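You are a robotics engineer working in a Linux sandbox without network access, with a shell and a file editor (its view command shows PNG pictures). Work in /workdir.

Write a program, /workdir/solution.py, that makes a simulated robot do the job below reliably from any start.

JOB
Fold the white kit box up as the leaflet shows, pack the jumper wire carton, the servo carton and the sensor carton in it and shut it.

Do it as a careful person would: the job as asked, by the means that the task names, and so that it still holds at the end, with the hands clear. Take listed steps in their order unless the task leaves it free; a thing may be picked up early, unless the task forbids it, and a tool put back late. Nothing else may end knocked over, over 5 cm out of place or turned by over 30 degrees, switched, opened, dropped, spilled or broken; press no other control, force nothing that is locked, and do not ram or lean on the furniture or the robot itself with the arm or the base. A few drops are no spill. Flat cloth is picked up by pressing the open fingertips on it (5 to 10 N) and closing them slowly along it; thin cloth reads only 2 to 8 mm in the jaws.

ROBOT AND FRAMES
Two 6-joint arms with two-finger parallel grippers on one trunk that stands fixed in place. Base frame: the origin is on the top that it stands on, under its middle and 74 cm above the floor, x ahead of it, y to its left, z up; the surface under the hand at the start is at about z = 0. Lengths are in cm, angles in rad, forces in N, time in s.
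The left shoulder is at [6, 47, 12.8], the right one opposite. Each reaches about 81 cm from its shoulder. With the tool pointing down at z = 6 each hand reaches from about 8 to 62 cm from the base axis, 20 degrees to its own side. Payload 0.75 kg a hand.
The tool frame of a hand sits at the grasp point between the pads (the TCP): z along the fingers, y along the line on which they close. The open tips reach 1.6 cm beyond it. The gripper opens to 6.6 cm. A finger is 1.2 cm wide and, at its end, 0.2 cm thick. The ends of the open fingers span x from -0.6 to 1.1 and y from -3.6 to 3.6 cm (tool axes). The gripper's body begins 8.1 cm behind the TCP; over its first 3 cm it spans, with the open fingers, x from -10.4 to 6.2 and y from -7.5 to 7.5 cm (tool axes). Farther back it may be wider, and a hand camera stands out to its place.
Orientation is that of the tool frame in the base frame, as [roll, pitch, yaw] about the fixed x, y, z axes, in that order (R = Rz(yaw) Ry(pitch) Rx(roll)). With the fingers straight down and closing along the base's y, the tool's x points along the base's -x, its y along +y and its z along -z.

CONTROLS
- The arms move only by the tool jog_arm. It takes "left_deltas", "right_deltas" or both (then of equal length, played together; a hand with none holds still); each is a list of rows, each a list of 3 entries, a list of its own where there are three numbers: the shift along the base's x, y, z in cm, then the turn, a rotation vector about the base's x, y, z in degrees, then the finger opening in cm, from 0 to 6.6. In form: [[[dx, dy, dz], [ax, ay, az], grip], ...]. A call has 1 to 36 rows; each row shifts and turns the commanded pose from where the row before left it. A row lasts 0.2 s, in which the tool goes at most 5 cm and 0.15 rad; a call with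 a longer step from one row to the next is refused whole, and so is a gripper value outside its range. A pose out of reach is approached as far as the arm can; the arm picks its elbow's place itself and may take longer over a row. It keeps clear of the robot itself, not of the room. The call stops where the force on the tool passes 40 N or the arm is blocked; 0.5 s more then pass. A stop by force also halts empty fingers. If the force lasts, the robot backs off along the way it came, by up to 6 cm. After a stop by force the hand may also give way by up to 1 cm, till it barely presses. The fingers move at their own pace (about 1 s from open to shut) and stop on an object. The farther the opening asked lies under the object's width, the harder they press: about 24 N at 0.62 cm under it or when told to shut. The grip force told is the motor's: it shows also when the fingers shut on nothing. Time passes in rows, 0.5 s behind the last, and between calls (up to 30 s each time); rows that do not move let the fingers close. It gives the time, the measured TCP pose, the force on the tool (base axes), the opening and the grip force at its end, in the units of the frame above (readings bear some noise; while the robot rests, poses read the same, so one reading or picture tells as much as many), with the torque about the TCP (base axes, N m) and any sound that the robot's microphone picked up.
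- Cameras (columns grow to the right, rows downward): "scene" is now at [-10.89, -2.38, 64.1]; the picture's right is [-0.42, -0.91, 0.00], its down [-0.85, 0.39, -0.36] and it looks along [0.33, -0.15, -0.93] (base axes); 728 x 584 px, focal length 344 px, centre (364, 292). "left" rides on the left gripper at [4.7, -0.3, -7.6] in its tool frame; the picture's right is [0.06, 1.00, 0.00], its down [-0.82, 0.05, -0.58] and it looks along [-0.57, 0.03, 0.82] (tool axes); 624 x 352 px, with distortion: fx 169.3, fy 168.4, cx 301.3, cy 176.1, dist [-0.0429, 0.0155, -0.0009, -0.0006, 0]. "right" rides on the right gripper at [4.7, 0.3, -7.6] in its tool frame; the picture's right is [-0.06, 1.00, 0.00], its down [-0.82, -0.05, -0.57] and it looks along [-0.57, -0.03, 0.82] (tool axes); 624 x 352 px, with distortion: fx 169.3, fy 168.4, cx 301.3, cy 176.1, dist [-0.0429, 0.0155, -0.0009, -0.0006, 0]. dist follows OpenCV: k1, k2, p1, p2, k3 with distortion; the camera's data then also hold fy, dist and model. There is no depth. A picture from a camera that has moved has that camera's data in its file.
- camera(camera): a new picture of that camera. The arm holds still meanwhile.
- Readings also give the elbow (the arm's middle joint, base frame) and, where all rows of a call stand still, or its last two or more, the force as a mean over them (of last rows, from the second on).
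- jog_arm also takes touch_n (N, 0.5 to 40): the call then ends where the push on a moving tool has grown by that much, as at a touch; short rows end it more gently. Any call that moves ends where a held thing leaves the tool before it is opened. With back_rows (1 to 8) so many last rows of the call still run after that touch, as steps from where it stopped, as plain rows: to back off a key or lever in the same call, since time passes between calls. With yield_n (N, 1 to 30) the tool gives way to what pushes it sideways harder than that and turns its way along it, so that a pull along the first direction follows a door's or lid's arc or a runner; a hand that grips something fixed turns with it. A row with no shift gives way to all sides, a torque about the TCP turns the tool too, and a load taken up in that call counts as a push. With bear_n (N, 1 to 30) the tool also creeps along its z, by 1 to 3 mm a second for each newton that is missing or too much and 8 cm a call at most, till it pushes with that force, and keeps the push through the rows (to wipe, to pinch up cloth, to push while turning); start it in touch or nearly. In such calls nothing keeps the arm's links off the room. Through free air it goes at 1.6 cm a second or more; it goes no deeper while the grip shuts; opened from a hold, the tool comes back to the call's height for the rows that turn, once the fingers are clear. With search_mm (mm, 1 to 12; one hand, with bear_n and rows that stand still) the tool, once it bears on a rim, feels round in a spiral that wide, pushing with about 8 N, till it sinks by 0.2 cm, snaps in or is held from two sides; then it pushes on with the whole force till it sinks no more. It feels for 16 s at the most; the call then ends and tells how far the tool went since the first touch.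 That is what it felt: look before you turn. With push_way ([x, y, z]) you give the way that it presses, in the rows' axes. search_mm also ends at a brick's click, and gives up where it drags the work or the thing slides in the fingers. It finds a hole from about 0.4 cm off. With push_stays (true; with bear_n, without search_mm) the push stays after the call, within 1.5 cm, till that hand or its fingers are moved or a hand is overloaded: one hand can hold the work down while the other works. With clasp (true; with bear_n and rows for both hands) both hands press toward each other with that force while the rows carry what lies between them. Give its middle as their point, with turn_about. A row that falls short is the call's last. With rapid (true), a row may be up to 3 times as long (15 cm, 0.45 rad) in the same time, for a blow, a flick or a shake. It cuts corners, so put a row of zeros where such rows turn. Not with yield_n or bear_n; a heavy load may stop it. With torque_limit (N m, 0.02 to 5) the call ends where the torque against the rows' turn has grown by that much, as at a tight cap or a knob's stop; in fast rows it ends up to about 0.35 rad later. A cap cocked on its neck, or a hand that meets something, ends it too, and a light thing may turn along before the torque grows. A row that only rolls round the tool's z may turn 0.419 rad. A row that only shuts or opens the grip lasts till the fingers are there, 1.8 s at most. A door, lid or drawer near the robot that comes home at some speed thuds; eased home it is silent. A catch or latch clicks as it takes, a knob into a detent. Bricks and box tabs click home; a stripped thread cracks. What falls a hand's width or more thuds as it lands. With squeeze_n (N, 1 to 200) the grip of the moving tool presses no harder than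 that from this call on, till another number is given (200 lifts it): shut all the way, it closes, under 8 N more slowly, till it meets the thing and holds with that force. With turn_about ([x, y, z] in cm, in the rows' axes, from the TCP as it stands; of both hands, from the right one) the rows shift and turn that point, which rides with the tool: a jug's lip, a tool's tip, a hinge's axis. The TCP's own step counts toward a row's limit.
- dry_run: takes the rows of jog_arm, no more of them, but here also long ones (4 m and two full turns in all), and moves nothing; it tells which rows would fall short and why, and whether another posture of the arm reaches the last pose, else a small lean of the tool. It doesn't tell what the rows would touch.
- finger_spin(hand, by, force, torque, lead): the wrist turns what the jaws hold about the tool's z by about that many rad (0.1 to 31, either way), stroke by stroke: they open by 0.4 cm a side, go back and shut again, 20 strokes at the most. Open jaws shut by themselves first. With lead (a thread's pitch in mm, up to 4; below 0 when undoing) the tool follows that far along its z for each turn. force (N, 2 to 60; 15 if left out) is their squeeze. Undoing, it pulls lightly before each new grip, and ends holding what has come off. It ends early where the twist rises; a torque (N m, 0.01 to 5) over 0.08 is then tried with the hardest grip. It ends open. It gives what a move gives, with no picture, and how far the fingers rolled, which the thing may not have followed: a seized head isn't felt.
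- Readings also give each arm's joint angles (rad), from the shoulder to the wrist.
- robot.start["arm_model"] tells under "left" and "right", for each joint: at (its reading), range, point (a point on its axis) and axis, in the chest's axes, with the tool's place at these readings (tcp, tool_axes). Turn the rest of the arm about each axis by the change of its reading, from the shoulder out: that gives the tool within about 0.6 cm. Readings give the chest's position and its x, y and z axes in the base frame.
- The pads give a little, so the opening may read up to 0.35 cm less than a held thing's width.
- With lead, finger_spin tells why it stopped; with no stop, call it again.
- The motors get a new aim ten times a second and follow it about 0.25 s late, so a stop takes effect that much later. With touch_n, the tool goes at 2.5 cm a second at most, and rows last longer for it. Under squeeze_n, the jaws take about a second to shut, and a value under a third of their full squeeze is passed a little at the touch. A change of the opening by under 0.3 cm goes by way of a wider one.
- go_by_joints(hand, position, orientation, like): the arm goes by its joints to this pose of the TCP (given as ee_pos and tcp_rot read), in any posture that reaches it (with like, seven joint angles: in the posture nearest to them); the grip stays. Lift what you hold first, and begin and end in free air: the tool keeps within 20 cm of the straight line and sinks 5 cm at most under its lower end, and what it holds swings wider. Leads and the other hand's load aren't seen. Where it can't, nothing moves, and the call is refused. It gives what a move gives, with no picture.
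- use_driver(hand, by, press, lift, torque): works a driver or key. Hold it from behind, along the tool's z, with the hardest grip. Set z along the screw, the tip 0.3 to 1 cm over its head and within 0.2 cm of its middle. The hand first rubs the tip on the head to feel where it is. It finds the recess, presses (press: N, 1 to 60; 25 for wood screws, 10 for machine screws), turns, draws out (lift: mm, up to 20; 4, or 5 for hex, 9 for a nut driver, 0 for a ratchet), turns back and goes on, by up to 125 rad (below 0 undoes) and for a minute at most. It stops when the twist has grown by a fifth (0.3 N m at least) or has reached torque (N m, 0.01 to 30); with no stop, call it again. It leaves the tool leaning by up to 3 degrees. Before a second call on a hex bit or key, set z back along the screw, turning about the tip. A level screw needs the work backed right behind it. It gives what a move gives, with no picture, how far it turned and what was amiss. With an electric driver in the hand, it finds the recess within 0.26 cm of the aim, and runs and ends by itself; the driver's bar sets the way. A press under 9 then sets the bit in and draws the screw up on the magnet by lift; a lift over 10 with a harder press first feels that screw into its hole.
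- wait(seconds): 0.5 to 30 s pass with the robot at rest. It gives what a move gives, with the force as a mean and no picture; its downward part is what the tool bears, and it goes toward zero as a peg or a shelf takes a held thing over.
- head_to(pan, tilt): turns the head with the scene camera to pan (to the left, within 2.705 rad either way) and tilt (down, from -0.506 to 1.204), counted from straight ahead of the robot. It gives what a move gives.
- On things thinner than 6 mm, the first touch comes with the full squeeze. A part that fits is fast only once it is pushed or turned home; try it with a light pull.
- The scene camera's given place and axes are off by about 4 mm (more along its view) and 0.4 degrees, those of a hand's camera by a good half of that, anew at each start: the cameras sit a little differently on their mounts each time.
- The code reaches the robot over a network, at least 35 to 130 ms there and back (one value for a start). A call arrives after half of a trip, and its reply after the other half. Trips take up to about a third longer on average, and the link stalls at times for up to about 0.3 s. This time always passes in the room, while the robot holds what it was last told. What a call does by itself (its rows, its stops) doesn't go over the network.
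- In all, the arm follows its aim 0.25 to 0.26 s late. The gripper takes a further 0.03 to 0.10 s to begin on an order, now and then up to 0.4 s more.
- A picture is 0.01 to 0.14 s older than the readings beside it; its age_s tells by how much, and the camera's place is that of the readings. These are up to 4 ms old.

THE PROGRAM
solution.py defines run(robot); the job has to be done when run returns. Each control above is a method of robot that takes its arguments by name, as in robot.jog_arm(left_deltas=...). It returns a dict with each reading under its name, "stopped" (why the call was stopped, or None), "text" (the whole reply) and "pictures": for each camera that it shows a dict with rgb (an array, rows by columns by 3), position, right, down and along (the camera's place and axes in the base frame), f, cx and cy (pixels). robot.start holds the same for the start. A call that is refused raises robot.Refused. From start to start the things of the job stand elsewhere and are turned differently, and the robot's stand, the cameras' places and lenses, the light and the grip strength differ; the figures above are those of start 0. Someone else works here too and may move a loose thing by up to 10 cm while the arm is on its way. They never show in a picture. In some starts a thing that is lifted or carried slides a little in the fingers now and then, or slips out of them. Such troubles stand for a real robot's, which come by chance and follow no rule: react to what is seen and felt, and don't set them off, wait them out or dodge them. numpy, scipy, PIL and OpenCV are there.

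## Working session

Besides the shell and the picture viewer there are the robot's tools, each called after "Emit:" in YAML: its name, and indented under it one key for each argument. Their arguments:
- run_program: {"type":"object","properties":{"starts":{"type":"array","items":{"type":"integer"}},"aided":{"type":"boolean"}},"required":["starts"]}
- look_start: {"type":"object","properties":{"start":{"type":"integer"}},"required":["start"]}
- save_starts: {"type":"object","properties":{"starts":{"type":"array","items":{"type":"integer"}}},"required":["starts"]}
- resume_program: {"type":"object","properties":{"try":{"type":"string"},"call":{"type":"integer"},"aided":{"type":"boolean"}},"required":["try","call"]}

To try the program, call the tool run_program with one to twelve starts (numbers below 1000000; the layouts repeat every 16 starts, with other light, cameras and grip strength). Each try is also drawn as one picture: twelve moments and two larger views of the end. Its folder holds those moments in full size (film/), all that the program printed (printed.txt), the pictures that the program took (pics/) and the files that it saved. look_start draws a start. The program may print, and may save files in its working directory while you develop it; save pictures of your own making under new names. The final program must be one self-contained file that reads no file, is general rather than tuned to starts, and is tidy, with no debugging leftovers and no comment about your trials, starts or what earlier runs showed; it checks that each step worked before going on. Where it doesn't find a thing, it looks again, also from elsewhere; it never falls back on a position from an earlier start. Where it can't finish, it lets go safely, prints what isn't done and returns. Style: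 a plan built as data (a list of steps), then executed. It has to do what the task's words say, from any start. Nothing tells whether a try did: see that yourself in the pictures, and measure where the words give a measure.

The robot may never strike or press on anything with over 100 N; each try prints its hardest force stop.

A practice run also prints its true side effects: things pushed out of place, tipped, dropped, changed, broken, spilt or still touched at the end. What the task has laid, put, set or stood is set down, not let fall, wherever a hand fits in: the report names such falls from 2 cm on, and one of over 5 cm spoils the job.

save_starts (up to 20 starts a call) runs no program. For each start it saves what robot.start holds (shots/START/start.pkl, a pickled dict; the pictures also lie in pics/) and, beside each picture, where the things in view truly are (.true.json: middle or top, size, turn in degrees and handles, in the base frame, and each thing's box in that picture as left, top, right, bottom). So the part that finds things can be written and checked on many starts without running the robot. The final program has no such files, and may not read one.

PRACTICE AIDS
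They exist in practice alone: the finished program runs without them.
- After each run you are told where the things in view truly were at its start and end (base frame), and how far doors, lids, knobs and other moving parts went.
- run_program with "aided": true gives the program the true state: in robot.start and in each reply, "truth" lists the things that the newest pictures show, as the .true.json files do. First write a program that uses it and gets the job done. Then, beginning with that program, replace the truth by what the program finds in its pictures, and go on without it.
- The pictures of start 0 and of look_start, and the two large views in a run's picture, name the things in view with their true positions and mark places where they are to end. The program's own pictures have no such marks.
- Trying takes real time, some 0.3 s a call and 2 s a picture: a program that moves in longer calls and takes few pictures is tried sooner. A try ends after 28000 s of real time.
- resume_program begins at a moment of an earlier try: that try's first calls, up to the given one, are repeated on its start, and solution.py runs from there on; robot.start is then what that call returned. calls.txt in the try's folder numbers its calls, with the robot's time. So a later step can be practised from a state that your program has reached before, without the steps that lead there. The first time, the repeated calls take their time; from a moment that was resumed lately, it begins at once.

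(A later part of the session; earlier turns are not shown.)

View /workdir/v.png

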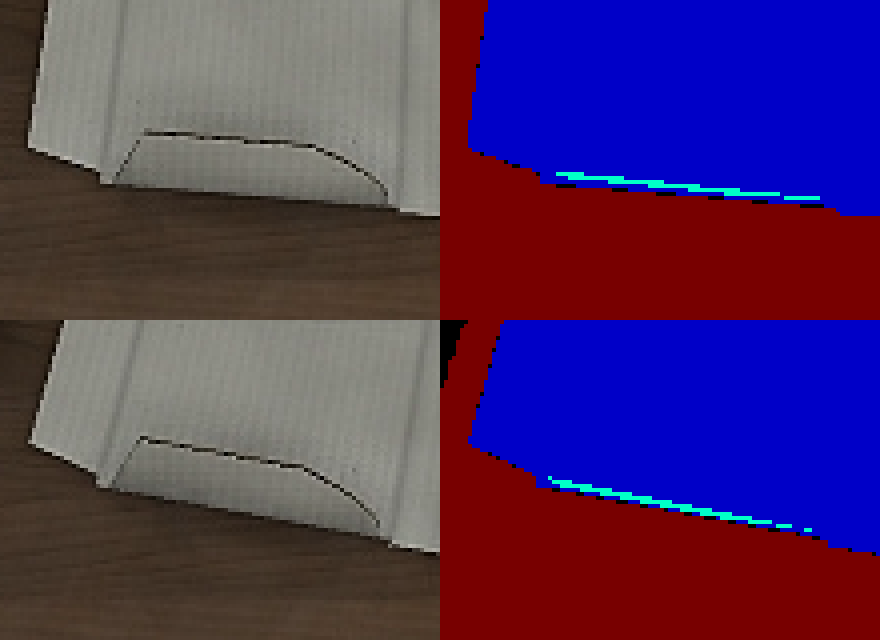

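```bash
cd /workdir; ls; wc -l src/*; cat mk; grep -n "def look" -A70 src/50_hands*
```

```text
__pycache__
an1.py
an2.py
bak
ch1.py
ch2.py
dev.py
ed1.py
ed2.py
ed3.py
ed4.py
ed5.py
ed6.py
ed7.py
ed8.py
ed9.py
exp
f1.txt
f2.txt
f9.pkl
f9.py
fake.py
fake1.txt
fake2.txt
last
mk
o15
o8
o9
old
old7
pics
rooms.pkl
runs
scoops.pkl
sheet079.py
sheet_079.png
shots
solution.py
src
st.py
st2.py
st3.py
start0
state.pkl
states
sub.py
t.py
t1.py
t10.py
t11.py
t12.py
t13.py
t14.py
t15.py
t16.py
t17.py
t18.py
t19.py
t2.py
t20.py
t21.py
t22.py
t23.py
t24.py
t25.py
t3.py
t4.py
t5.py
t6.py
t7.py
t_cart.py
v.png
   123 src/10_geom.py
   105 src/15_box.py
   142 src/20_view.py
    51 src/22_cartons.py
   157 src/25_belief.py
   101 src/28_survey.py
   187 src/30_room.py
   203 src/40_rig.py
    53 src/45_site.py
   185 src/50_hands.py
   174 src/55_place.py
   310 src/58_job.py
   343 src/60_steps.py
   170 src/70_pack.py
    52 src/90_main.py
    94 src/x_dev.py
  2450 total
#!/bin/bash
# ./mk [eN] = dev build ; ./mk final = clean build
cd /workdir
if [ "$1" = final ]; then cat src/[0-9][0-9]_*.py | grep -v '# DEV$' | sed 's/  # REAL$//' > solution.py
else (cat src/[0-9][0-9]_*.py | grep -v '# REAL$'; cat src/x_dev.py; [ -n "$1" ] && cat exp/$1.py) > solution.py; fi
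python3 -m py_compile solution.py
97:    def look(self, camera, shapes=(), view=None, slide=0.25):
98-        """Refines what is believed from a picture. The box may have slid, and may have taken one of the shapes.
99-        Gives the share of its edges that were found in place."""
100-        view = view or self.view(camera)
101-        votes = self.room.evidence(view)
102-        if len(shapes) > 1:
103-            covers = [view.cover(self.box.folded(shape)) for shape in shapes]
104-            scores = np.array([votes[cover].sum() for cover in covers])
105-            leads = (scores - scores[0]) / [np.abs(votes[cover ^ covers[0]]).sum() + 150 for cover in covers]
106-            self.say("   leads", leads)  # DEV
107-            self.assume(shapes[max(np.flatnonzero(leads > 0.25), key=lambda k: scores[k], default=0)], 5)
108-        vague = {name: (self.box.folds[name], doubt) for name in FOLDS if (doubt := self.belief.doubt(name)) > 7}
109-        self.belief.loosen({"x": slide, "y": slide, "yaw": 3.5 * slide})
110-        if vague:
111-            self.belief.see(camera, view, self.arms.get(camera))
112-        for name, (angle, doubt) in reversed(vague.items()):
113-            offsets = np.arange(-14, 15) * doubt / 5
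114-            scores = [votes[view.cover(self.box.folded({name: angle + off}))].sum() - abs(off) / 2 for off in offsets]
115-            self.belief.expect(name, angle + offsets[np.argmax(scores)], 4)
116-        sight = self.belief.see(camera, view, self.arms.get(camera))
117-        self.sighted(sight, votes)  # DEV
118-        return sum(sight.found.values()) / (sum(sight.shown.values()) + 1)
119-
120-    def survey(self):
121-        return Survey(self.view("scene"), robot_bodies({hand: self.pose(hand) for hand in HANDS}))
122-
123-    def has_strayed(self):
124-        """Whether the head sees the box elsewhere than it is believed to be."""
125-        survey = self.survey()
126-        here, near = (survey.find_box(self.box, *search)[0] for search in ((0.8, (-2, 0, 2)), (12, range(-30, 31, 3))))
127-        self.say(f"   strayed? {here:.2f} {near:.2f}")  # DEV
128-        return near > 1.15 * here + 0.04
129-
130-    def hover(self, hand, pose, height):
131-        """Takes a hand above a pose at the box and looks; gives that pose as it then seems."""
132-        box = self.box
133-        self.travel(hand, lifted(pose, height))
134-        if self.look(hand) < 0.22 and self.has_strayed():
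135-            raise Trouble("the box isn't where it was")
136-        return carried(pose, box, self.box)
137-
138-    def land(self, hand, pose):
139-        """Sets the fingertips down gently from a little above."""
140-        self.stroke(hand, *[lifted(pose, height) for height in (1, 0.3, 0, 0)], push=-2 * Z)
141-
142-    def press(self, hand, pose, brace=None, force=18):
143-        """Sets the fingertips down on a pose at the box and leaves them pressing, and bracing it that way."""
144-        self.land(hand, self.hover(hand, pose, 2.5))
145-        self.lean_on(hand, force)
146-        if brace is not None:
147-            self.bear(hand, self.site.R @ brace)
148-
149-    def lean_on(self, hand, force):
150-        """Presses down with so much, as far as the arm's strain allows."""
151-        for _ in range(6):
152-            felt = self.arms[hand].force
153-            missing = min(force - felt[2], 32 - norm(felt))
154-            if missing < 2:
155-                return
156-            self.bear(hand, -min(missing, 8) * Z)
157-
158-    def pinch(self, hand, pose):
159-        """Shuts the fingers on card at a pose at the box."""
160-        pose = self.hover(hand, pose, 4)
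161-        self.stroke(hand, pose, *[pose._replace(grip=0)] * 5)
162-        self.show("pinched", hand)  # DEV
163-        if not self.has_card(hand):
164-            raise Trouble("the fingers have missed the card")
165-
166-    def has_card(self, hand):
167-        return 0.07 < self.arms[hand].gap < 1.5
```

```bash
cd /workdir; cat src/60_steps*; cat t25.py
```

```text
# ---------------------------------------------------------------- folding the walls

# For each go at a panel's edge, the push's factor and the force on the table.
SCOOPS = [(1.1, 6), (1.25, 9), (1, 2), (1.25, 6), (1.1, 9)]


class Step:
    """A step tells the ways to do each of its parts, the shapes that the box passes on the way, and those in which it
    may be left. It is judged by what the box then looks like."""

    def shapes(self, site):
        return []

    def outcomes(self, site):
        return []

    def bulk(self, site):
        """The folds with which the step makes the box harder to move."""
        return {}


def with_holders(site, ways, holders, worse=0.05):
    """Each way of a working hand, joined with those poses of the other hand that hold the card and leave it room.
    Each pose is worth so much less than the one before."""
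    joined, panels = [], panel_solids(site.box)
    holders = [(hand, [pose, lifted(pose, 6)], 2.7 + off_things(hand, pose, panels)) for hand, pose in holders]
    for way in ways:
        (worker, work), = way.poses.items()
        for k, (hand, held, free) in enumerate(holder for holder in holders if holder[0] != worker):
            room = min(between_hands({worker: pose, hand: held[0]}) for pose in work)
            joined.append(Way(**{**vars(way), "poses": {worker: work, hand: held}, "hand": worker, "held": held[0],
                                 "worth": min(way.worth - worse * k, 2 * room, free)}))
    return joined


class Bend(Step):
    """A panel is lifted off the table and bent over so far that it springs back to where it should rest."""

    LIFT = [2, 5, 10, 17, 25, 33, 41, 49]
    PUSHES = [11, 11, 11.5, 11.5, 10.5, 9, 7, 5]
    SPLAY = -38  # the table bends a side's ears outward
    # Where the other hand holds the card down, and how it leans; the nearer to the crease the better.
    HOLDS = {"side": [(4, 38, 10), (4, 32, 10)],
             "wing": [(2, 44, 15), (3.2, 32, 15), (5.2, 32, 10), (5.2, 44, 10)],
             "flap": [(22.7, 44, 0), (21.2, 38, 0), (20, 32, 0)]}

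    def __init__(self, part, s, crease, width, top, seconds, rest):
        self.part, self.s, self.crease, self.width = part, s, crease, width
        self.top, self.seconds, self.rest = top, seconds, rest
        self.out = s * X if s else Y

    def __str__(self):
        return "the " + {1: "far ", -1: "near ", 0: ""}[self.s] + self.part

    def done(self, job):
        return (job.site.fold(self.part, self.s) > self.rest - 14 or job.box.lid_angle > 25
                or any(job.box.folds[ear] > 70 for ear in self.ears(job.site)))

    def ears(self, site):
        return [name for name in FOLDS if PANELS[name].parent == site.name(self.part, self.s)]

    def shapes(self, site):
        return [{site.name(self.part, self.s): angle} for angle in (12, 45, 90)]

    def outcomes(self, site):
        return [{site.name(self.part, self.s): angle} for angle in (0, 20, 40, 60) if angle < self.rest - 14]

    def bulk(self, site):
        ears = {ear: self.SPLAY for ear in self.ears(site)}
        return ears and {site.name(self.part, self.s): 90, **ears}

    def axes(self, way, lean):
        along = way.along * (lean - 7)
        return slant(way.yaw, self.s * lean, along) if self.s else slant(way.yaw, 0, lean)

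    def pose(self, site, way, degrees, beyond):
        """The pose that has the outer fingertip under the panel."""
        point = swing(way.hinge, self.out, degrees, self.width + beyond, 0.1)
        return site.pose(point, self.axes(way, way.lean), 3.0 if degrees < 103 else 2.2, self.out)

    def parts(self, job):
        site, ways = job.site, []
        for hand, offset, lean, flip in itertools.product((site.back, site.front), (0, 4), (26, 16), (0, 180)):
            end = site.end(hand)
            if self.s:
                v = 23.3 + 0.7 * offset * end if self.part == "wing" else offset * end
                way = Way({}, hinge=vec(self.crease * self.s, v, HALF), yaw=90 * end + flip, along=0.6 * end, lean=lean)
                spots = [(-u * self.s, v, tilt, -away * self.s) for u, tilt, away in self.HOLDS[self.part]]
            elif end > 0:
                way = Way({}, hinge=vec(offset, self.crease, HALF), yaw=180 + flip, along=0, lean=lean)
                spots = [(offset, *hold) for hold in self.HOLDS[self.part]]
            else:
                continue
            edges = [swing(way.hinge, self.out, angle, self.width + 0.6) for angle in (0, self.LIFT[-1])]
            work = [site.pose(edge, self.axes(way, 7), OPEN, self.out) for edge in edges]
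            work += [self.pose(site, way, *at) for at in ((40, 1.5), (4, 1), (80, -0.9), (self.top, -0.9))]
            way.poses, way.worth = {hand: work}, AMPLE - offset / 40 - (26 - lean) / 30 - flip / 900
            holders = [(other(hand), pressing(site, other(hand), *spot)) for spot in spots]
            ways += with_holders(site, [way], holders, 0.05 if self.part == "side" else 0.25)
        return [ways]

    def reach(self, job, way):
        """How far the working fingertip is from the crease, and at what angle."""
        tip = job.fingertip(way.hand, self.out) - way.hinge
        return math.hypot(tip[2], tip @ self.out), math.degrees(math.atan2(tip[2], tip @ self.out))

    def stand_up(self, job, way, start):
        """Slips the fingertip under the panel and raises it. A tip that butts against the edge instead is drawn back
        half way up; that leaves the panel wider ajar for another go."""
        path = [self.pose(job.site, way, degrees, -0.9) for degrees in (*np.arange(start, 100, 8), 100)]
        for _ in range(3):
            job.stroke(way.hand, self.pose(job.site, way, start, 1), *path[:6])
            job.show(f"half {self.reach(job, way)[0] - self.width:.2f}", way.hand)  # DEV
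            if self.reach(job, way)[0] < self.width - 0.3:
                job.stroke(way.hand, *(path[6:] or path[-1:]))
                return
            job.stroke(way.hand, *[self.pose(job.site, way, start + up, 1.5) for up in (36, 16)], step=1.5)

    def do(self, job, way):
        def pose(degrees, beyond=-0.9):
            return self.pose(job.site, way, degrees, beyond)

        hand, name, along = way.hand, job.site.name(self.part, self.s), np.cross(Z, self.out)
        job.press(other(hand), way.held, 6 * self.out, 21)
        way.hinge = way.hinge + along * ((job.fingertip(other(hand)) - way.hinge) @ along)
        edge = [swing(way.hinge, self.out, angle, self.width) for angle in [0] + self.LIFT]
        pushes = np.array([-push * swing(0, self.out, angle / 2, 1) for angle, push in zip(self.LIFT, self.PUSHES)])
        for more, down in SCOOPS:
            start = max(4, job.box.folds[name] - 12)
            if start < 10:
                job.scoop(hand, edge, more * pushes, self.out, self.axes(way, 7), down)
                job.stroke(hand, pose(40, 1.5), pose(20, 1.2), step=1.5)
            else:
                job.travel(hand, pose(start, 2))
            self.stand_up(job, way, start)
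            job.look(hand, [{name: 0}, {name: 92}])
            job.show("scooped")  # DEV
            if job.box.folds[name] > 35:
                break
            job.lift(hand)
        else:
            raise Trouble("its edge can't be caught")
        job.stroke(hand, *map(pose, np.linspace(106, self.top, 8)))
        for _ in range(7):
            short = self.top - 3 - self.reach(job, way)[1]
            job.show(f"over {-short:.1f}", hand, finger=self.out)  # DEV
            if short < 0 or job.strain() > 33:
                break
            job.bear(hand, 3.5 * job.site.R @ swing(0, self.out, self.top + 90, 1))
        job.call("wait", seconds=self.seconds)
        job.assume({name: self.rest - 0.6 * max(short, 0)})
        job.assume({ear: self.SPLAY for ear in self.ears(job.site)}, 5)
        back = 0.45 * self.top
        job.stroke(hand, *map(pose, np.linspace(self.top - 10, back, 6)), pose(back, 1.5), step=2)
        job.park(hand)
        job.lift(other(hand), 6)


class Ear(Step):
    """An ear is pinched and turned about its crease."""

    TOP, SECONDS = 150, 20

    def __init__(self, s, end):
        self.s, self.end, self.part = s, end, "back ear" if end > 0 else "front ear"

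    def __str__(self):
        return "the " + ("far " if self.s > 0 else "near ") + self.part

    def done(self, job):
        return job.site.fold(self.part, self.s) > 70

    def pose(self, site, way, degrees, grip, side=89):
        ear = named(self.part, self.s)
        shape = Box(0, 0, 0, {named("side", self.s): side, ear: degrees})
        axes = shape.frames[ear][0] @ frame(-self.s * X, -self.s * self.end * way.flip * Z)
        return site.pose(shape.on(ear, (12.1 * self.s, 12.4 * self.end, 0)), axes, grip)

    def parts(self, job):
        site, ways = job.site, []
        for hand, flip in itertools.product(HANDS, (1, -1)):
            way = Way({}, AMPLE - 0.1 * (flip < 0) - 0.2 * (site.end(hand) != self.end), flip=flip)
            angles = np.linspace(site.fold(self.part, self.s), self.TOP, 7)
            way.poses = {hand: [self.pose(site, way, angle, 2.6) for angle in angles]}
            ways.append(way)
        spots = {site.front: [(-3 * self.s, -11.2, 32), (-3 * self.s, -17, 32), (-5 * self.s, -17, 44)],
                 site.back: [(-3 * self.s, 11.2, 20), (-3 * self.s, 18, 20), (-5 * self.s, 24, 32)]}
        holders = [(hand, pressing(site, hand, *spot)) for hand in HANDS for spot in spots[hand]]
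        return [with_holders(site, ways, holders)]

    def do(self, job, way):
        def pose(degrees, grip=0):
            return self.pose(job.site, way, degrees, grip)

        hand, name, side = way.hand, job.site.name(self.part, self.s), job.site.name("side", self.s)
        job.press(other(hand), way.held)
        job.belief.loosen({name: 2 + 5 * len(job.mishaps[str(self)]), side: 2})
        job.hover(hand, pose(job.box.folds[name], 4.6), 4)
        start = job.box.folds[name]
        job.pinch(hand, self.pose(job.site, way, start, 4.6, job.box.folds[side]))
        job.assume({name: 10}, 20)
        job.stroke(hand, *map(pose, np.linspace(start + 10, self.TOP, 18)), step=1.2)
        job.call("wait", seconds=self.SECONDS)
        job.show("top", hand)  # DEV
        if not job.has_card(hand):
            raise Trouble("it has slipped out")
        job.assume({name: 90, side: 90}, 2)
        free = pose(90, 2.6)
        job.stroke(hand, *map(pose, np.linspace(self.TOP - 10, 90, 6)), *[free] * 3, lifted(free, 4), step=1.2)
        job.park(hand)
        job.lift(other(hand), 6)


def front(wall, top, inner):
    return {"front": wall, "top": top, "inner": inner}


def on_inner_wall(u, folds, along, under=0.2):
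    """The point on the inner wall's outer face, so far from its crease."""
    return Box(0, 0, 0, front(*folds)).on("inner", (u, -14.45 - along, -under))


def front_ways(site, stops):
    """The ways to work at the front, through stops of place, lean and opening, with the floor held down."""
    ways = [Way({site.front: [site.pose(vec(0, v, z), slant(yaw, 0, lean), grip, -Y) for v, z, lean, grip in stops]},
                AMPLE - yaw / 900, yaw=yaw) for yaw in (0, 180)]
    return with_holders(site, ways, [(site.back, pressing(site, site.back, 0, 5, lean)) for lean in (22, 28, 34)])


class RaiseFront(Step):
    """The front wall is raised by the inner wall's edge, so that the crease under the top strip gives way first."""

    LIFT = [(0, 0, 0), (0, 1, 1), (0, 2.5, 2.5), (0, 5, 5), (1, 9, 9), (4, 13, 13), (9, 20, 14), (15, 32, 14),
            (22, 48, 14), (28, 62, 14)]
    PUSHES = [9, 9, 9, 8.5, 6.5, 5, 4, 4, 4]
    OVER = [(0, 5, 2), (8, 14, 4), (20, 22, 8), (41, 34, 12), (60, 48, 14), (76, 62, 14), (86, 72, 14)]

    def __str__(self):
        return "the front wall"

    def done(self, job):
        return job.box.folds["front"] > 25

    def shapes(self, site):
        return [front(28, 62, 14), front(4, 13, 13)]

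    def outcomes(self, site):
        return [front(0, 0, 0), front(39, 31, 0)]

    def parts(self, job):
        return [front_ways(job.site, [(-20, 0.1, -7, OPEN), (-11, 9, -7, OPEN), (-17, 9.5, -28, 3),
                                      (-20.6, 0.7, -28, 3), (-6, 11, -28, 3)])]

    def do(self, job, way):
        def pose(point):
            return job.site.pose(point, slant(way.yaw, 0, -28), 3, -Y)

        hand = way.hand
        job.press(other(hand), way.held, -5 * Y, 20)
        u = job.fingertip(other(hand))[0]
        over = [on_inner_wall(u, folds, max(3.8, 4.15 - 0.2 * k)) for k, folds in enumerate(self.OVER)]
        edge = [on_inner_wall(u, folds, 4.95, 0) for folds in self.LIFT]
        for more, down in SCOOPS:
            job.scoop(hand, edge, more * np.outer(self.PUSHES, Y), -Y, slant(way.yaw, 0, -7), down)
            job.stroke(hand, *[pose(vec(u, v, z)) for v, z in ((-17, 9.5), (-20.5, 5.5), (-20.6, 0.7))], step=2)
            job.show("ajar")  # DEV
            job.stroke(hand, *map(pose, over))
            job.look(hand, [front(0, 0, 0), front(89, 66, 10)])
            job.show("scooped")  # DEV
            if job.box.folds["front"] > 45:
                break
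            job.lift(hand)
        else:
            raise Trouble("its edge can't be caught")
        job.call("wait", seconds=2)
        job.assume(front(39, 31, 0))
        job.stroke(hand, *map(pose, over[:1:-1]), step=1.5)
        job.lift(hand, 4)
        job.park(hand)
        job.lift(other(hand), 6)


class RollFront(Step):
    """One finger backs the front wall while the other turns the inner wall in over the ears. Both walls are then
    pinched low down and rocked till the tabs click into the floor."""

    # The three creases, then how far from its crease the inner wall is pushed.
    ROLL = [(70, 55, 12, 4), (86, 80, 15, 3.8), (86, 95, 25, 3.5), (86, 95, 48, 3.2), (86, 92, 62, 3.2)]
    ROCKS = [(-4, 7, -6, 10), (-6, 10, -6, 13), (-6, 12, -8, 14), (-8, 14, -10, 14)]  # the leans, for each new pinch

    def __str__(self):
        return "the inner wall"

    def done(self, job):
        return job.box.folds["inner"] > 80

    def outcomes(self, site):
        return [front(39, 31, 0), front(52, 56, 32), front(52, 56, 58)]

    def parts(self, job):
        return [front_ways(job.site, [(-18.5, 3.5, -25, 4.4), (-9.7, 3.4, -25, 5.8), (-9.3, 3, -6, 2.8),
                                      (-9, 2.8, 0, 4.2), (-9, 1.6, 5, 4.2), (-9, 1.4, -12, 1), (-9, 1.4, 12, 1)])]

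    def do(self, job, way):
        def roll(wall, top, inner, along):
            inner = max(inner, now[2])
            tip = on_inner_wall(u, (wall, top, inner), along)
            lean = np.interp(wall + top + inner, (206, 229, 240), (25, 17, 6))
            gap = 5.8 if wall + inner > 65 else 4.4
            if wall > 65 and top + inner > 100:
                gap = np.clip((tip[1] + 9.05 + 3.5 / math.tan(wall * DEG)) / math.cos(lean * DEG), 1.2, 5)
            return job.site.pose(tip, slant(way.yaw, 0, -lean), gap, Y)

        def low(grip, lean, z=1.4):
            return job.site.pose(vec(u, -9.0 + max(grip, 1.4) / 2, z), slant(way.yaw, 0, lean), grip)

        hand, clicks = way.hand, job.clicks
        job.press(other(hand), way.held)
        u, now = job.fingertip(other(hand))[0], [job.box.folds[name] for name in front(0, 0, 0)]
        job.travel(hand, roll(now[0] - 16, now[1] - 10, 0, 4))
        job.look(hand)
        job.assume(front(52, 56, max(45, now[2])), 10)
        for stop in [(*now, 4)] + self.ROLL:
            job.stroke(hand, roll(*stop), step=0.6)
            job.show(str(np.round(stop)), hand, finger=Y)  # DEV
        job.stroke(hand, *[low(4.2, 0, 2.8)] * 3, *[low(4.2, 5)] * 2)
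        job.stroke(hand, *[low(grip, 5) for grip in (3.4, 2.6, 1.8, 1.0, 0, 0)])
        job.show("shut", hand)  # DEV
        for leans in self.ROCKS:
            for lean in leans:
                if job.clicks == clicks:
                    job.stroke(hand, *[low(0, lean)] * 2)
                    job.show(f"rock {lean}", hand)  # DEV
            if job.clicks > clicks:
                job.assume(front(90, 85, 95), 2)
                break
            eased, height = job.arms[hand].gap + 0.8, job.fingertip(hand)[2]
            job.stroke(hand, *[low(eased, 5, height)] * 3, *[low(eased, 5, 1.2)] * 2, *[low(0, 5, 1.2)] * 4)
            job.show("again", hand)  # DEV
        job.stroke(hand, *[low(3, 0)] * 4, low(3, 0, 7.5))
        job.park(hand)
        job.lift(other(hand), 6)
import pickle, numpy as np, sys, os, glob, cv2
start=pickle.load(open(sorted(glob.glob('shots/*/start.pkl'))[0],'rb'))
os.chdir('/tmp')
src=open('/workdir/solution.py').read(); G={'__name__':'x'}; exec(compile(src,'s','exec'),G); globals().update({k:v for k,v in G.items() if k!='print' and not k.startswith('__')})
R='/workdir/runs/082_start143/'
log=pickle.load(open(R+'log.pkl','rb')); H=pickle.load(open(R+'state.pkl','rb'))
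j=Job.__new__(Job); j.restore(H[-1][1]); tiles=[]
for n in (440,484):
    L=[l for l in log if l['n']==n][0]; b=j.belief; b.x,b.P,b.mounts=L['x'].copy(),L['P'].astype(float),L['mounts']
    pic=dict(L['pic']); pic['rgb']=cv2.imdecode(pic['rgb'],1); v=b.view('scene',pic,None); votes=j.room.evidence(v)
    c=v.pixels(b.box.on('lid',[(-8,23,0)]))[0].astype(int); sl=(slice(c[1]-40,c[1]+40),slice(c[0]-55,c[0]+55))
    a,bb=v.cover(b.box),v.cover(b.box.folded({'left wing':60}))
    im=pic['rgb'][...,::-1].copy(); vt=np.dstack([(votes>0)*200,(bb&~a)*255,(votes<0)*120+(a&~bb)*135]).astype(np.uint8)
    tiles.append(np.hstack([cv2.resize(x[sl],None,fx=4,fy=4,interpolation=0) for x in (im,vt)])); print(b.box.folds['left wing'],votes[bb&~a].sum(),(bb&~a).sum(),votes[a&~bb].sum(),(a&~bb).sum())
cv2.imwrite('/workdir/v.png',np.vstack(tiles))
```

```bash
cd /workdir; cat src/58_job.py; cat src/x_dev.py; cat src/90_main.py
```

```text
# ---------------------------------------------------------------- looking about, moving the box and the cartons

HEAD = [(0, 1.2), (0.35, 1.1), (-0.35, 1.1), (0, 0.95)]  # pan and tilt, the usual one first
CARRY = 8.3  # how high a carton is lifted
PULL = 8.0  # how far a carton is dragged out of a tight spot
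LEANS = (0, 22, -22)  # of a hand that takes a carton
Load = namedtuple("Load", "name hand origin")


def lid(back, top):
    return {"back": back, "lid": top}


AJAR = lid(42, 47)  # how a lid stands that has been shut and has sprung open


def grasp(lying, flip, lean, grip):
    """The pose that has the fingers on a carton's long sides."""
    axes = turn(Z, lying.yaw + flip) @ slant(0, lean)
    return Pose(lying.p + 0.7 * Z - axes @ TIP, axes, grip)


class Job(Hands):
    """What all steps share."""

    def __init__(self, robot):
        super().__init__(robot)
        self.head, self.packed = None, set()
        self.mishaps = defaultdict(list)  # for each step, the places of the box at which it has failed
        self.shunned = Counter()  # how often each way to carry the box has failed

    def surveys(self):
        """Views of the table from the head with the hands out of the way: the usual one, then others."""
        for hand in HANDS * 2:
            with suppress(Trouble):
                self.park(hand)
        for aim in HEAD:
            if aim != self.head:
                self.call("head_to", pan=aim[0], tilt=aim[1])
                self.head = aim
            yield self.survey()

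    def begin(self):
        """Finds the blank, the table and what stands on it, and learns from the blank how the hands are off."""
        for hand in HANDS:
            self.anchor(hand)
        self.move({hand: sweep(hand, self.pose(hand), parked(hand)) for hand in HANDS}, 4)
        self.expect_at(WORK)
        survey = self.find_box(reach=99, turns=range(0, 360, 3))
        self.find_cartons(survey.view, CARTONS)
        cartons = [hull(cast(survey.view, carton_solid(*one).points)) for one in self.cartons.items()]
        table = survey.table()
        self.room = Room(table, survey.heights(table, survey.outlines(self.box) + cartons))
        self.belief.see("scene", survey.view)
        for hand in HANDS:
            self.calibrate(hand)

    def calibrate(self, hand):
        site = self.site
        end = site.end(hand)
        for height, yaw, u in ((18, 180, 4), (11, 90 * end, 11), (8, 180 - 45 * end, -3)):
            poses = [site.pose(vec(u + du, v * end, height), slant(yaw, 0, 15 * end), OPEN)
                     for v in (9, 15, 21, 27, 33) for du in (0, -6, 6, 12)]
            pose = next((pose for pose in poses if self.clearance(hand, pose) > 1.8), None)
            if pose:
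                self.travel(hand, pose)
                self.look(hand, slide=0)
        self.park(hand)

    def expect_at(self, place, cm=0.7):
        for key, value, doubt in zip(("x", "y", "yaw"), place, (cm, cm, 3 * cm)):
            self.belief.expect(key, value, doubt)

    def find_box(self, shapes=(), reach=14, turns=range(-36, 37, 3)):
        """Looks for the box round where it was and, unless it shows well there, everywhere and in the other shapes.
        Gives the survey that shows it."""
        for survey in self.surveys():
            best = (*survey.find_box(self.box, reach, turns), {})
            if best[0] < 0.6 and reach < 99:
                others = [(*survey.find_box(self.box.folded(shape), 99, turns), shape) for shape in ({}, *shapes)]
                self.say("   others", [round(float(one[0]), 2) for one in [best] + others])  # DEV
                best = max([best] + [one for one in others if one[0] > 1.15 * best[0] + 0.04], key=lambda one: one[0])
            score, place, shape = best
            self.say(f"   find {score:.2f}", np.round(place, 1), shape or "")  # DEV
            if score > 0.22:
                self.assume(shape, 10)
                if norm((place - self.box.place)[:2]) > 1.3 or abs(place[2] - self.box.yaw) > 3.5:
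                    self.expect_at(place)
                return survey
        raise Trouble("the box can't be found")

    def is_inside(self, lying):
        return np.abs(self.box.own(lying.p)).max() < 8

    def find_cartons(self, view, names):
        for name in names:
            lying = find_carton(view, name)
            if lying and not (name in self.packed and self.is_inside(lying)):
                self.packed.discard(name)
                self.cartons[name] = lying

    def seek(self, name):
        """Looks about for a carton whose place isn't known."""
        views = (survey.view for survey in self.surveys())
        while name not in self.cartons:
            view = next(views, None)
            if not view:
                raise Trouble(f"the {name} can't be found")
            self.find_cartons(view, [name])

    def locate(self, shapes=()):
        """Finds the box and the cartons anew. The box may have taken one of the shapes."""
        view = self.find_box(shapes).view
        if self.box.lid_angle > 150 and shows_cartons(view, self.box):
            self.assume(AJAR, 10)
            view = self.find_box().view
        self.look("scene", [{}, *shapes], view, 0.5)
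        self.find_cartons(view, CARTONS)
        self.show("located")  # DEV

    def make_room(self, steps):
        """Brings the box to where one of the steps can be done. Gives that step and the ways to do its parts."""
        def dislike(way):
            return 6 * tried + 50 * self.shunned[way.name]

        for tried in range(14):
            needs = [Need(step, self) for step in steps]
            for squeeze in (0.4, 1.0, 1.8):
                places = Places(self.site, self.room, self.cartons, dislike, squeeze)
                cost, need, place = places.best(needs)
                if cost < CRAMPED:
                    break
            legs, there = places.route(place), Shifts(self.box.centre, places.shifts.moves[place])
            self.say(f"plan {need.step} sq {squeeze} cost {cost:.0f} room {need.room(self.room, there)[0]:.1f} move {there.moves[0]} legs {[len(m) for _, m in legs]}")  # DEV
            if need.room(self.room, there)[0] < 0.3:
                raise Trouble(f"there is no room for {need.step}")
            ways = need.ways(self.room, there)
            passed = Shifts(self.box.centre, np.vstack([moves for _, moves in legs] + [there.moves]))
            taken = np.vstack([*passed.of(places.points), there.of(need.ground(ways))[0]])
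            in_the_way = [name for name, lying in self.cartons.items() if gaps(taken, STAY, name, lying)[0] < 1.2]
            if in_the_way:
                self.put_aside(in_the_way[0], taken)
                self.locate()
            elif legs:
                self.carry_box(*legs[0])
            else:
                return need.step, ways
        raise Trouble("the box won't go where it should")

    def carry_box(self, way, moves):
        """Takes hold of the box and leads it through the moves."""
        box = self.box
        self.shunned[way.name] += 1
        for hand, (pose,) in way.poses.items():
            if way.pinched:
                self.pinch(hand, pose)
            else:
                self.press(hand, carried(pose, box, self.box), force=15)
        places = [Box(*(box.place + move)) for move in moves[1:]]
        paths = {hand: [carried(pose, box, place)._replace(grip=0) for place in places]
                 for hand, (pose,) in way.poses.items()}
        drag = moves[-1] - moves[max(0, len(moves) - 3)]
        pushes = {hand: self.arms[hand].push + 3 * vec(*drag[:2], 0) / (norm(drag[:2]) + 0.1) for hand in paths}
        self.move(paths, 1.0, None if way.pinched else pushes, free=False)
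        self.show("carried", *paths)  # DEV
        self.expect_at(places[-1].place, 1)
        for hand, path in paths.items():
            last = path[-1]._replace(grip=3) if way.pinched else self.pose(hand)
            self.stroke(hand, *[last] * 3 * way.pinched, lifted(last, 4))
        self.locate()
        self.shunned[way.name] -= norm((self.box.place - places[-1].place) / (2, 2, 7)) < 1

    def other_cartons(self, name):
        return [carton_solid(*one) for one in self.cartons.items() if one[0] != name]

    def free_ground(self, name, taken, spots):
        """How far each spot lies from the table's edge, from the taken points and from all things but this carton."""
        clouds = [taken] + [thing.points for thing in self.other_cartons(name)]
        return np.min([Room.read(self.room.table, spots), Room.read(self.room.space, spots + Z),
                       *(spatial.cKDTree(points[:, :2]).query(spots[..., :2])[0] - 1 for points in clouds)], 0)

    def grasps(self, name, shift=0):
        """The ways to take a carton where it lies, or so shifted: hand, flip and lean, with the room that they leave."""
        lying, things = self.cartons[name], panel_solids(self.box) + self.other_cartons(name)
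        for hand, flip, lean in itertools.product(HANDS, (0, 180), LEANS):
            poses = [lifted(grasp(lying._replace(p=lying.p + shift), flip, lean, OPEN), z) for z in (0, CARRY)]
            room = min(AMPLE, 0.7 + self.room.for_hand(hand, poses)[0], 1.5 + off_things(hand, poses[0], things))
            if room > 0.8:
                yield hand, flip, lean, room - abs(lean) / 60

    def pulls(self, name):
        """The ways to drag a carton to where a hand can take it, with the fingertips on its top: worth, hand, poses."""
        lying, things = self.cartons[name], panel_solids(self.box) + self.other_cartons(name)
        foot, card = carton_solid(name, lying).points * (1, 1, 0), panel_points(self.box)
        for heading in range(0, 360, 30):
            shift = PULL * turn(Z, heading) @ X
            free = self.free_ground(name, card, np.linspace(foot, foot + shift, 6)).min(1)
            after = max((room for *_, room in self.grasps(name, shift)), default=0)
            if not after or free.min() < min(0.5, free[0] - 0.3):
                continue
            for hand, yaw, off, lean in itertools.product(HANDS, (0, 180), (0, 45, -45), (20, 42)):
                axes = turn(Z, heading + off) @ slant(yaw, lean)
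                on_top = lying.p + (CARTONS[name].size[2] + sole(axes)) * Z - axes @ TIP
                poses = [Pose(on_top + offset, axes, 0) for offset in (3 * Z, 0, shift, shift + 3 * Z)]
                room = min(self.room.for_hand(hand, poses)[0], *(off_things(hand, pose, things) for pose in poses))
                if room > 0.2:
                    yield min(room, 2) + after - lean / 100 - abs(off) / 300, hand, poses

    def bring_out(self, name):
        """Sees to it that a carton lies where a hand can take it."""
        self.seek(name)
        if any(self.grasps(name)) or self.is_inside(self.cartons[name]):
            return
        best = max(self.pulls(name), key=lambda pull: pull[0], default=None)
        if not best:
            raise Trouble(f"no hand can get at the {name}")
        _, hand, (above, start, end, away) = best
        self.travel(hand, above)
        self.land(hand, start)
        self.lean_on(hand, 12)
        self.show("on top", hand)  # DEV
        self.stroke(hand, end, push=self.arms[hand].push + 2 * unit(end.p - start.p))
        self.show("pulled", hand)  # DEV
        self.stroke(hand, away)
        del self.cartons[name]
        self.seek(name)

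    def put_aside(self, name, taken):
        """Takes a carton to a free spot, far out of the way of the taken points."""
        self.bring_out(name)
        lying, site, options = self.cartons[name], self.site, []
        spots = GROUND[::6, ::6].reshape(-1, 3)
        spots = spots[self.free_ground(name, taken, spots) > CARTONS[name].size[0] / 2 + 3]
        shifts = Shifts(lying.p, [(*(spot - lying.p)[:2], angle) for spot in spots for angle in (0, 45, -45, 90, -90)])
        out = np.repeat(np.minimum(-site.mirror * spots[:, 1] - 0.1 * np.abs(spots[:, 0] - 22), 42), 5)
        for hand, flip, lean, room in self.grasps(name):
            rooms = self.room.for_hand(hand, [lifted(grasp(lying, flip, lean, OPEN), z) for z in (0, CARRY)], shifts)
            worth = 20 * np.minimum(rooms, 2) + 20 * room + out - np.abs(shifts.moves[:, 2]) / 45 - 999 * (rooms < 1)
            options += [(worth[k], hand, flip, lean, k) for k in np.argsort(-worth)[:1] if worth[k] > -500]
        if not options:
            raise Trouble(f"the {name} can't be put out of the way")
        _, hand, flip, lean, k = max(options)
        goal = Lying(lying.p + shifts.moves[k] * (1, 1, 0), lying.yaw + shifts.moves[k, 2])
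        self.say("   aside", name, hand, flip, lean, goal)  # DEV
        self.pick(hand, name, flip, lean)
        self.travel(hand, lifted(grasp(goal, flip, lean, 0), CARRY))
        self.set_down(hand, grasp(goal, flip, lean, OPEN))
        self.cartons[name] = goal

    def pick(self, hand, name, flip, lean):
        lying = self.cartons[name]
        self.travel(hand, lifted(grasp(lying, flip, lean, OPEN), 6))
        view = self.view(hand)
        near = find_carton(view, name) or shows_carton(view, name, lying) and lying
        self.say("   near", near, self.things.get(name, {}).get("centre"), self.things.get(name, {}).get("yaw"))  # DEV
        if not near or norm(near.p - lying.p) > 3:
            raise Trouble(f"the {name} isn't where it was")
        lying = near._replace(yaw=lying.yaw + (near.yaw - lying.yaw + 90) % 180 - 90)
        pose = grasp(lying, flip, lean, OPEN)
        self.stroke(hand, lifted(pose, 3), pose, *[pose._replace(grip=0)] * 4, step=1.5)
        self.show("gripped", hand)  # DEV
        if not self.has_carton(hand, name):
            raise Trouble(f"the fingers have missed the {name}")
        self.load = Load(name, hand, pose)
        del self.cartons[name]
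        self.stroke(hand, lifted(pose, CARRY, 0), step=2)

    def has_carton(self, hand, name):
        return abs(self.arms[hand].gap - CARTONS[name].size[1] + 0.1) < 0.6

    def set_down(self, hand, pose):
        """Lowers the carton in the fingers to the pose, and opens them as that has it."""
        if not self.has_carton(hand, self.load.name):
            raise Trouble(f"the {self.load.name} has slipped out")
        self.stroke(hand, *[lifted(pose, z, 0) for z in (5, 0, 0)], step=1.5, push=-2 * Z)
        self.show("down", hand)  # DEV
        self.load = None
        self.stroke(hand, pose, pose, pose, lifted(pose, CARRY), step=2)

    def scoop(self, hand, edge, pushes, out, axes, down):
        """Lifts a flat panel so that it stays ajar: a fingertip on the table presses against its edge, till the card
        gives way a little, and takes it along the given places of the edge, pushing as told at each."""
        def pose(point):
            return self.site.pose(point + (sole(axes) - HALF) * Z, axes, OPEN, out)

        def sunk():
            return (self.fingertip(hand, out) - edge[0]) @ out

        self.hover(hand, pose(edge[0] + 0.55 * out), 2)
        self.land(hand, pose(edge[0] + 0.55 * out))
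        landed, tip = self.pose(hand), self.site.at(self.fingertip(hand, out))
        self.say("   touch", self.fingertip(hand, out) - edge[0])  # DEV
        self.belief.touch(self.arms[hand], (tip - landed.p) @ landed.R, sole(axes) - 0.05)
        self.stroke(hand, *[pose(edge[0] - 0.1 * out)] * 3, push=self.site.R @ pushes[0] - down * Z)
        self.show("pressed", hand, other(hand), finger=out)  # DEV
        self.stroke(hand, *[pose(point + sunk() * out) for point in edge[1:]], push=pushes @ self.site.R.T, step=1.2)
        self.stroke(hand, pose(edge[-1] + 1.3 * unit(edge[-1] - edge[0] + 6 * out)), step=0.7)
        self.belief.loosen({"x": 0.3, "y": 0.3, "yaw": 1})

    def clear_hands(self):
        """Puts back what is carried, and lets go with both hands, the one that works before the one that holds."""
        if self.load and self.has_carton(self.load.hand, self.load.name):
            with suppress(Trouble):
                self.travel(self.load.hand, lifted(self.load.origin, CARRY, 0))
                self.set_down(self.load.hand, self.load.origin)
        self.load = None
        for hand in sorted(HANDS, key=lambda hand: -self.arms[hand].push[2]):
            with suppress(Trouble):
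                self.back_off(hand)

# ================= DEV ONLY
import pickle, copy, os, traceback, time as _time
np.set_printoptions(precision=2, suppress=True, linewidth=200)
_out = open("out.txt", "w")
_print = print
def print(*a): _print(*a, file=_out, flush=True)
TN={'front wall':'front','wall top':'top','inner wall':'inner','back wall':'back','lid flap':'flap','right lid wing':'right wing','left lid wing':'left wing'}
SHORT={'front':'F','top':'T','inner':'I','back':'B','lid':'L','flap':'P','right side':'Sr','left side':'Sl','right front ear':'fr','left front ear':'fl','right back ear':'br','left back ear':'bl','right wing':'Wr','left wing':'Wl'}
MAXT = 11
UNTIL = None
_Room = Room.__init__
def _room(s, table, heights): s.given = (table, heights.astype(np.float16)); _Room(s, table, heights)
Room.__init__ = _room
class Job(Job):
    def __init__(s, robot):
        s.robot = robot; s.log = []; s.hist = []; s.true = {}; s.things = {}; s.tilt = 0; s.calls = 0; s.shown = {}; s.fresh = set()
        t = robot.start["time_s"]; s.resumed = t > 1; globals()["A"] = s
        if s.resumed:
            import glob
            H = min((h for f in glob.glob("/workdir/states/*.pkl") for h in pickle.load(open(f, "rb"))),
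                    key=lambda h: abs(h[0] - t) * 0.01 + np.abs(h[2] - np.r_[robot.start["left_ee_pos"], robot.start["right_ee_pos"]]).sum() + h[3] * -1e-13)
            s.hist = [H]; print("resumed", H[0], t); s.restore(H[1]); s.reply = robot.start
        else:
            super().__init__(robot)
        s.note(robot.start)
    def begin(s):
        if not s.resumed: super().begin(); s.mark(); s.show("begun")
    def dump(s):
        d = {k: v for k, v in s.__dict__.items() if k not in ("robot", "log", "hist", "reply", "arms", "belief", "room", "resumed")}
        d["arms"] = {h: {**a.__dict__, "aim": tuple(a.aim)} for h, a in s.arms.items()}; d["belief"] = s.belief.__dict__
        def plain(v):
            if isinstance(v, tuple) and hasattr(v, "_fields"): return ("NT", type(v).__name__, [plain(x) for x in v])
            if isinstance(v, dict): return {k: plain(x) for k, x in v.items()}
            if isinstance(v, list): return [plain(x) for x in v]
            return v
        return {**copy.deepcopy(plain(d)), "room": s.room.given}
    def restore(s, d):
        def rich(v):
            if isinstance(v, tuple) and len(v) == 3 and isinstance(v[0], str) and v[0] == "NT": return globals()[v[1]](*[rich(x) for x in v[2]])
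            if isinstance(v, dict): return {k: rich(x) for k, x in v.items()}
            if isinstance(v, list): return [rich(x) for x in v]
            return v
        d = rich(copy.deepcopy(d)); s.arms = {}; table, heights = d.pop("room"); s.room = Room(table, heights.astype(float))
        for h, a in d.pop("arms").items():
            s.arms[h] = Arm.__new__(Arm); s.arms[h].__dict__.update(a); s.arms[h].aim = Pose(*a["aim"])
        s.belief = Belief.__new__(Belief); s.belief.__dict__.update(d.pop("belief")); s.__dict__.update(d)
        s.mishaps = defaultdict(list, s.mishaps); s.shunned = Counter(s.shunned); s.troubles = 0
    def mark(s): s.hist.append((s.reply["time_s"], s.dump(), np.r_[s.reply["left_ee_pos"], s.reply["right_ee_pos"]], _time.time()))
    def locate(s, *a): super().locate(*a); s.mark()
    def note(s, r):
        for t in r.get("truth", []):
            k = t["name"].replace("white kit box ", ""); k = TN.get(k, k)
            if k == "white kit box": s.true.update(x=t["centre"][0], y=t["centre"][1], yaw=t["yaw"]); s.tilt = t["tilt"]
            elif k in FOLDS: s.true[k] = t["now"]
            else: s.things[k] = t
    def call(s, control, **a):
        s.calls += 1; r = super().call(control, **a); s.note(r)
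        extra = [l for l in r.get("text", "").split("\n") if l and not l.startswith(("time_s", "left_", "right_", "chest", "head", "left joints", "right joints", "stops so far", "truth"))]
        if extra and control != "camera": print("   !", r.get("time_s"), [e[:110] for e in extra])
        if control == "camera":
            cam = a["camera"]; pic = dict(r["pictures"][cam]); pic["rgb"] = cv2.imencode(".jpg", pic["rgb"], [cv2.IMWRITE_JPEG_QUALITY, 97, cv2.IMWRITE_JPEG_SAMPLING_FACTOR, cv2.IMWRITE_JPEG_SAMPLING_FACTOR_444])[1]
            s.log.append(dict(cam=cam, n=s.calls, pic=pic, r={k: v for k, v in s.reply.items() if k not in ("pictures", "truth", "text")}, true=dict(s.true), things=dict(s.things), x=s.belief.x.copy(), P=s.belief.P.astype(np.float32), mounts=s.belief.mounts))
        return r
    def say(s, *a): print(*a)
    def errs(s):
        B = s.belief; e = {k: (B.x[B.KEYS.index(k)] - v + 180) % 360 - 180 for k, v in s.true.items()}
        if not e: return "(%.1f,%.1f,%.0f)" % tuple(B.x[:3])
        return "err(%.2f,%.2f,%.1f) " % tuple(e.get(k, 0) for k in ("x", "y", "yaw")) + " ".join(f"{SHORT[k]}{v:+.0f}" for k, v in e.items() if k in FOLDS and abs(v) > 3)
    def sighted(s, S, votes):
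        L = s.log[-1]; L.update(x1=s.belief.x.copy(), uv=S.uv.astype(np.float32), good=S.good)
        print(f"   look#{s.calls} {L['cam'][0]} {sum(S.found.values())}/{sum(S.shown.values())} bad={(votes[S.view.cover(s.box)] < 0).sum() / (1 + np.abs(votes[S.view.cover(s.box)]).sum()):.2f} d={(L['x1'] - L['x'])[:3].round(1)}", s.errs())
    troubles = 0
    def show(s, tag, *hs, finger=None):
        if tag == "trouble":
            s.troubles += 1
            if s.troubles > MAXT: s.show("last trouble", *hs); raise RuntimeError("enough")
        txt = ""; b = s.site; T = s.true; old = s.shown
        for h in hs:
            txt += f" |{h[0]} {s.fingertip(h, finger).round(2)} F={(s.arms[h].force @ b.R).round().astype(int)} g={s.arms[h].gap:.2f}"
        print(f"#{s.calls} {s.reply['time_s']:.0f}s {tag} ({T.get('x')},{T.get('y')},{T.get('yaw')},t{s.tilt})", " ".join(f"{SHORT[k]}={v:.0f}" for k, v in T.items() if k in FOLDS and abs(v - old.get(k, 0)) > 1.5), txt)
        s.shown = {k: (v if abs(v - old.get(k, 0)) > 1.5 else old.get(k, 0)) for k, v in T.items()}
    def rooms(s, tag, h, poses):
        o = other(h); print("   room", tag, "hands %.1f room %.1f spare %.2f low %.1f" % (min(between_hands({h: p, o: s.pose(o)}) for p in poses), s.room.for_hand(h, poses)[0], min(spare(joints(h, p.p, p.R)) for p in poses), min(gripper(p).points[:, 2].min() for p in poses)), "tip", tip_of(poses[-1]))
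_attempt = attempt
def attempt(job, steps):
    if UNTIL and UNTIL in str(steps[0]): raise RuntimeError("until")
    _attempt(job, steps)
_run = run
def run(robot):
    try: _run(robot)
    except Exception: print("\n".join(l for l in traceback.format_exc().split("\n") if "~~" not in l and "^^" not in l)[-900:])
    A.show("END"); print(A.true)
    pickle.dump(A.log, open("log.pkl", "wb")); pickle.dump(A.hist, open("state.pkl", "wb"))


# ---------------------------------------------------------------- the plan

# The groups are done in this order, the steps within a group in any.
PLAN = [
    [Bend("side", s, crease=9.15, width=5.11, top=152, seconds=30, rest=93) for s in (1, -1)],
    [Ear(s, end) for end in (1, -1) for s in (1, -1)],
    [RaiseFront()],
    [RollFront()],
    [Pack("jumper wire carton", -3.3, 1.2)],
    [Pack("servo carton", 3.2, 4.2)],
    [Pack("sensor carton", 3.2, -3.0)],
    [Bend("wing", s, crease=8.7, width=4.05, top=160, seconds=25, rest=100) for s in (1, -1)],
    [Bend("flap", 0, crease=30.04, width=4.22, top=122, seconds=0.5, rest=63)],
    [Lid()],
]
TRIES = 12  # for each step


def undone(job):
    """The steps that are left, in their groups."""
    return [left for group in PLAN if (left := [step for step in group if not step.done(job)])]


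def attempt(job, steps):
    """Tries one of the steps, and looks at what has come of it."""
    step = steps[0]
    try:
        step, ways = job.make_room(steps)
        job.say(f"== {step}", *[f"{k}={v:.1f}" if isinstance(v, float) else f"{k}={v}" for way in ways for k, v in vars(way).items() if k not in ("poses", "held", "along")])  # DEV
        step.do(job, *ways)
    except Trouble as trouble:
        print(f"Trouble with {step}: {trouble}.")
        job.show("trouble", *HANDS)  # DEV
        job.clear_hands()
    job.locate(step.outcomes(job.site))
    if not step.done(job):
        job.mishaps[str(step)].append(job.box.place)


def run(robot):
    job = Job(robot)
    try:
        job.begin()
        while undone(job) and all(len(places) < TRIES for places in job.mishaps.values()):
            attempt(job, undone(job)[0])
    except Trouble as trouble:
        print(f"Giving up: {trouble}.")
        job.clear_hands()
    left = ", ".join(str(step) for group in undone(job) for step in group)
    print(f"Not done: {left}." if left else "The box is folded, packed and shut.")
```

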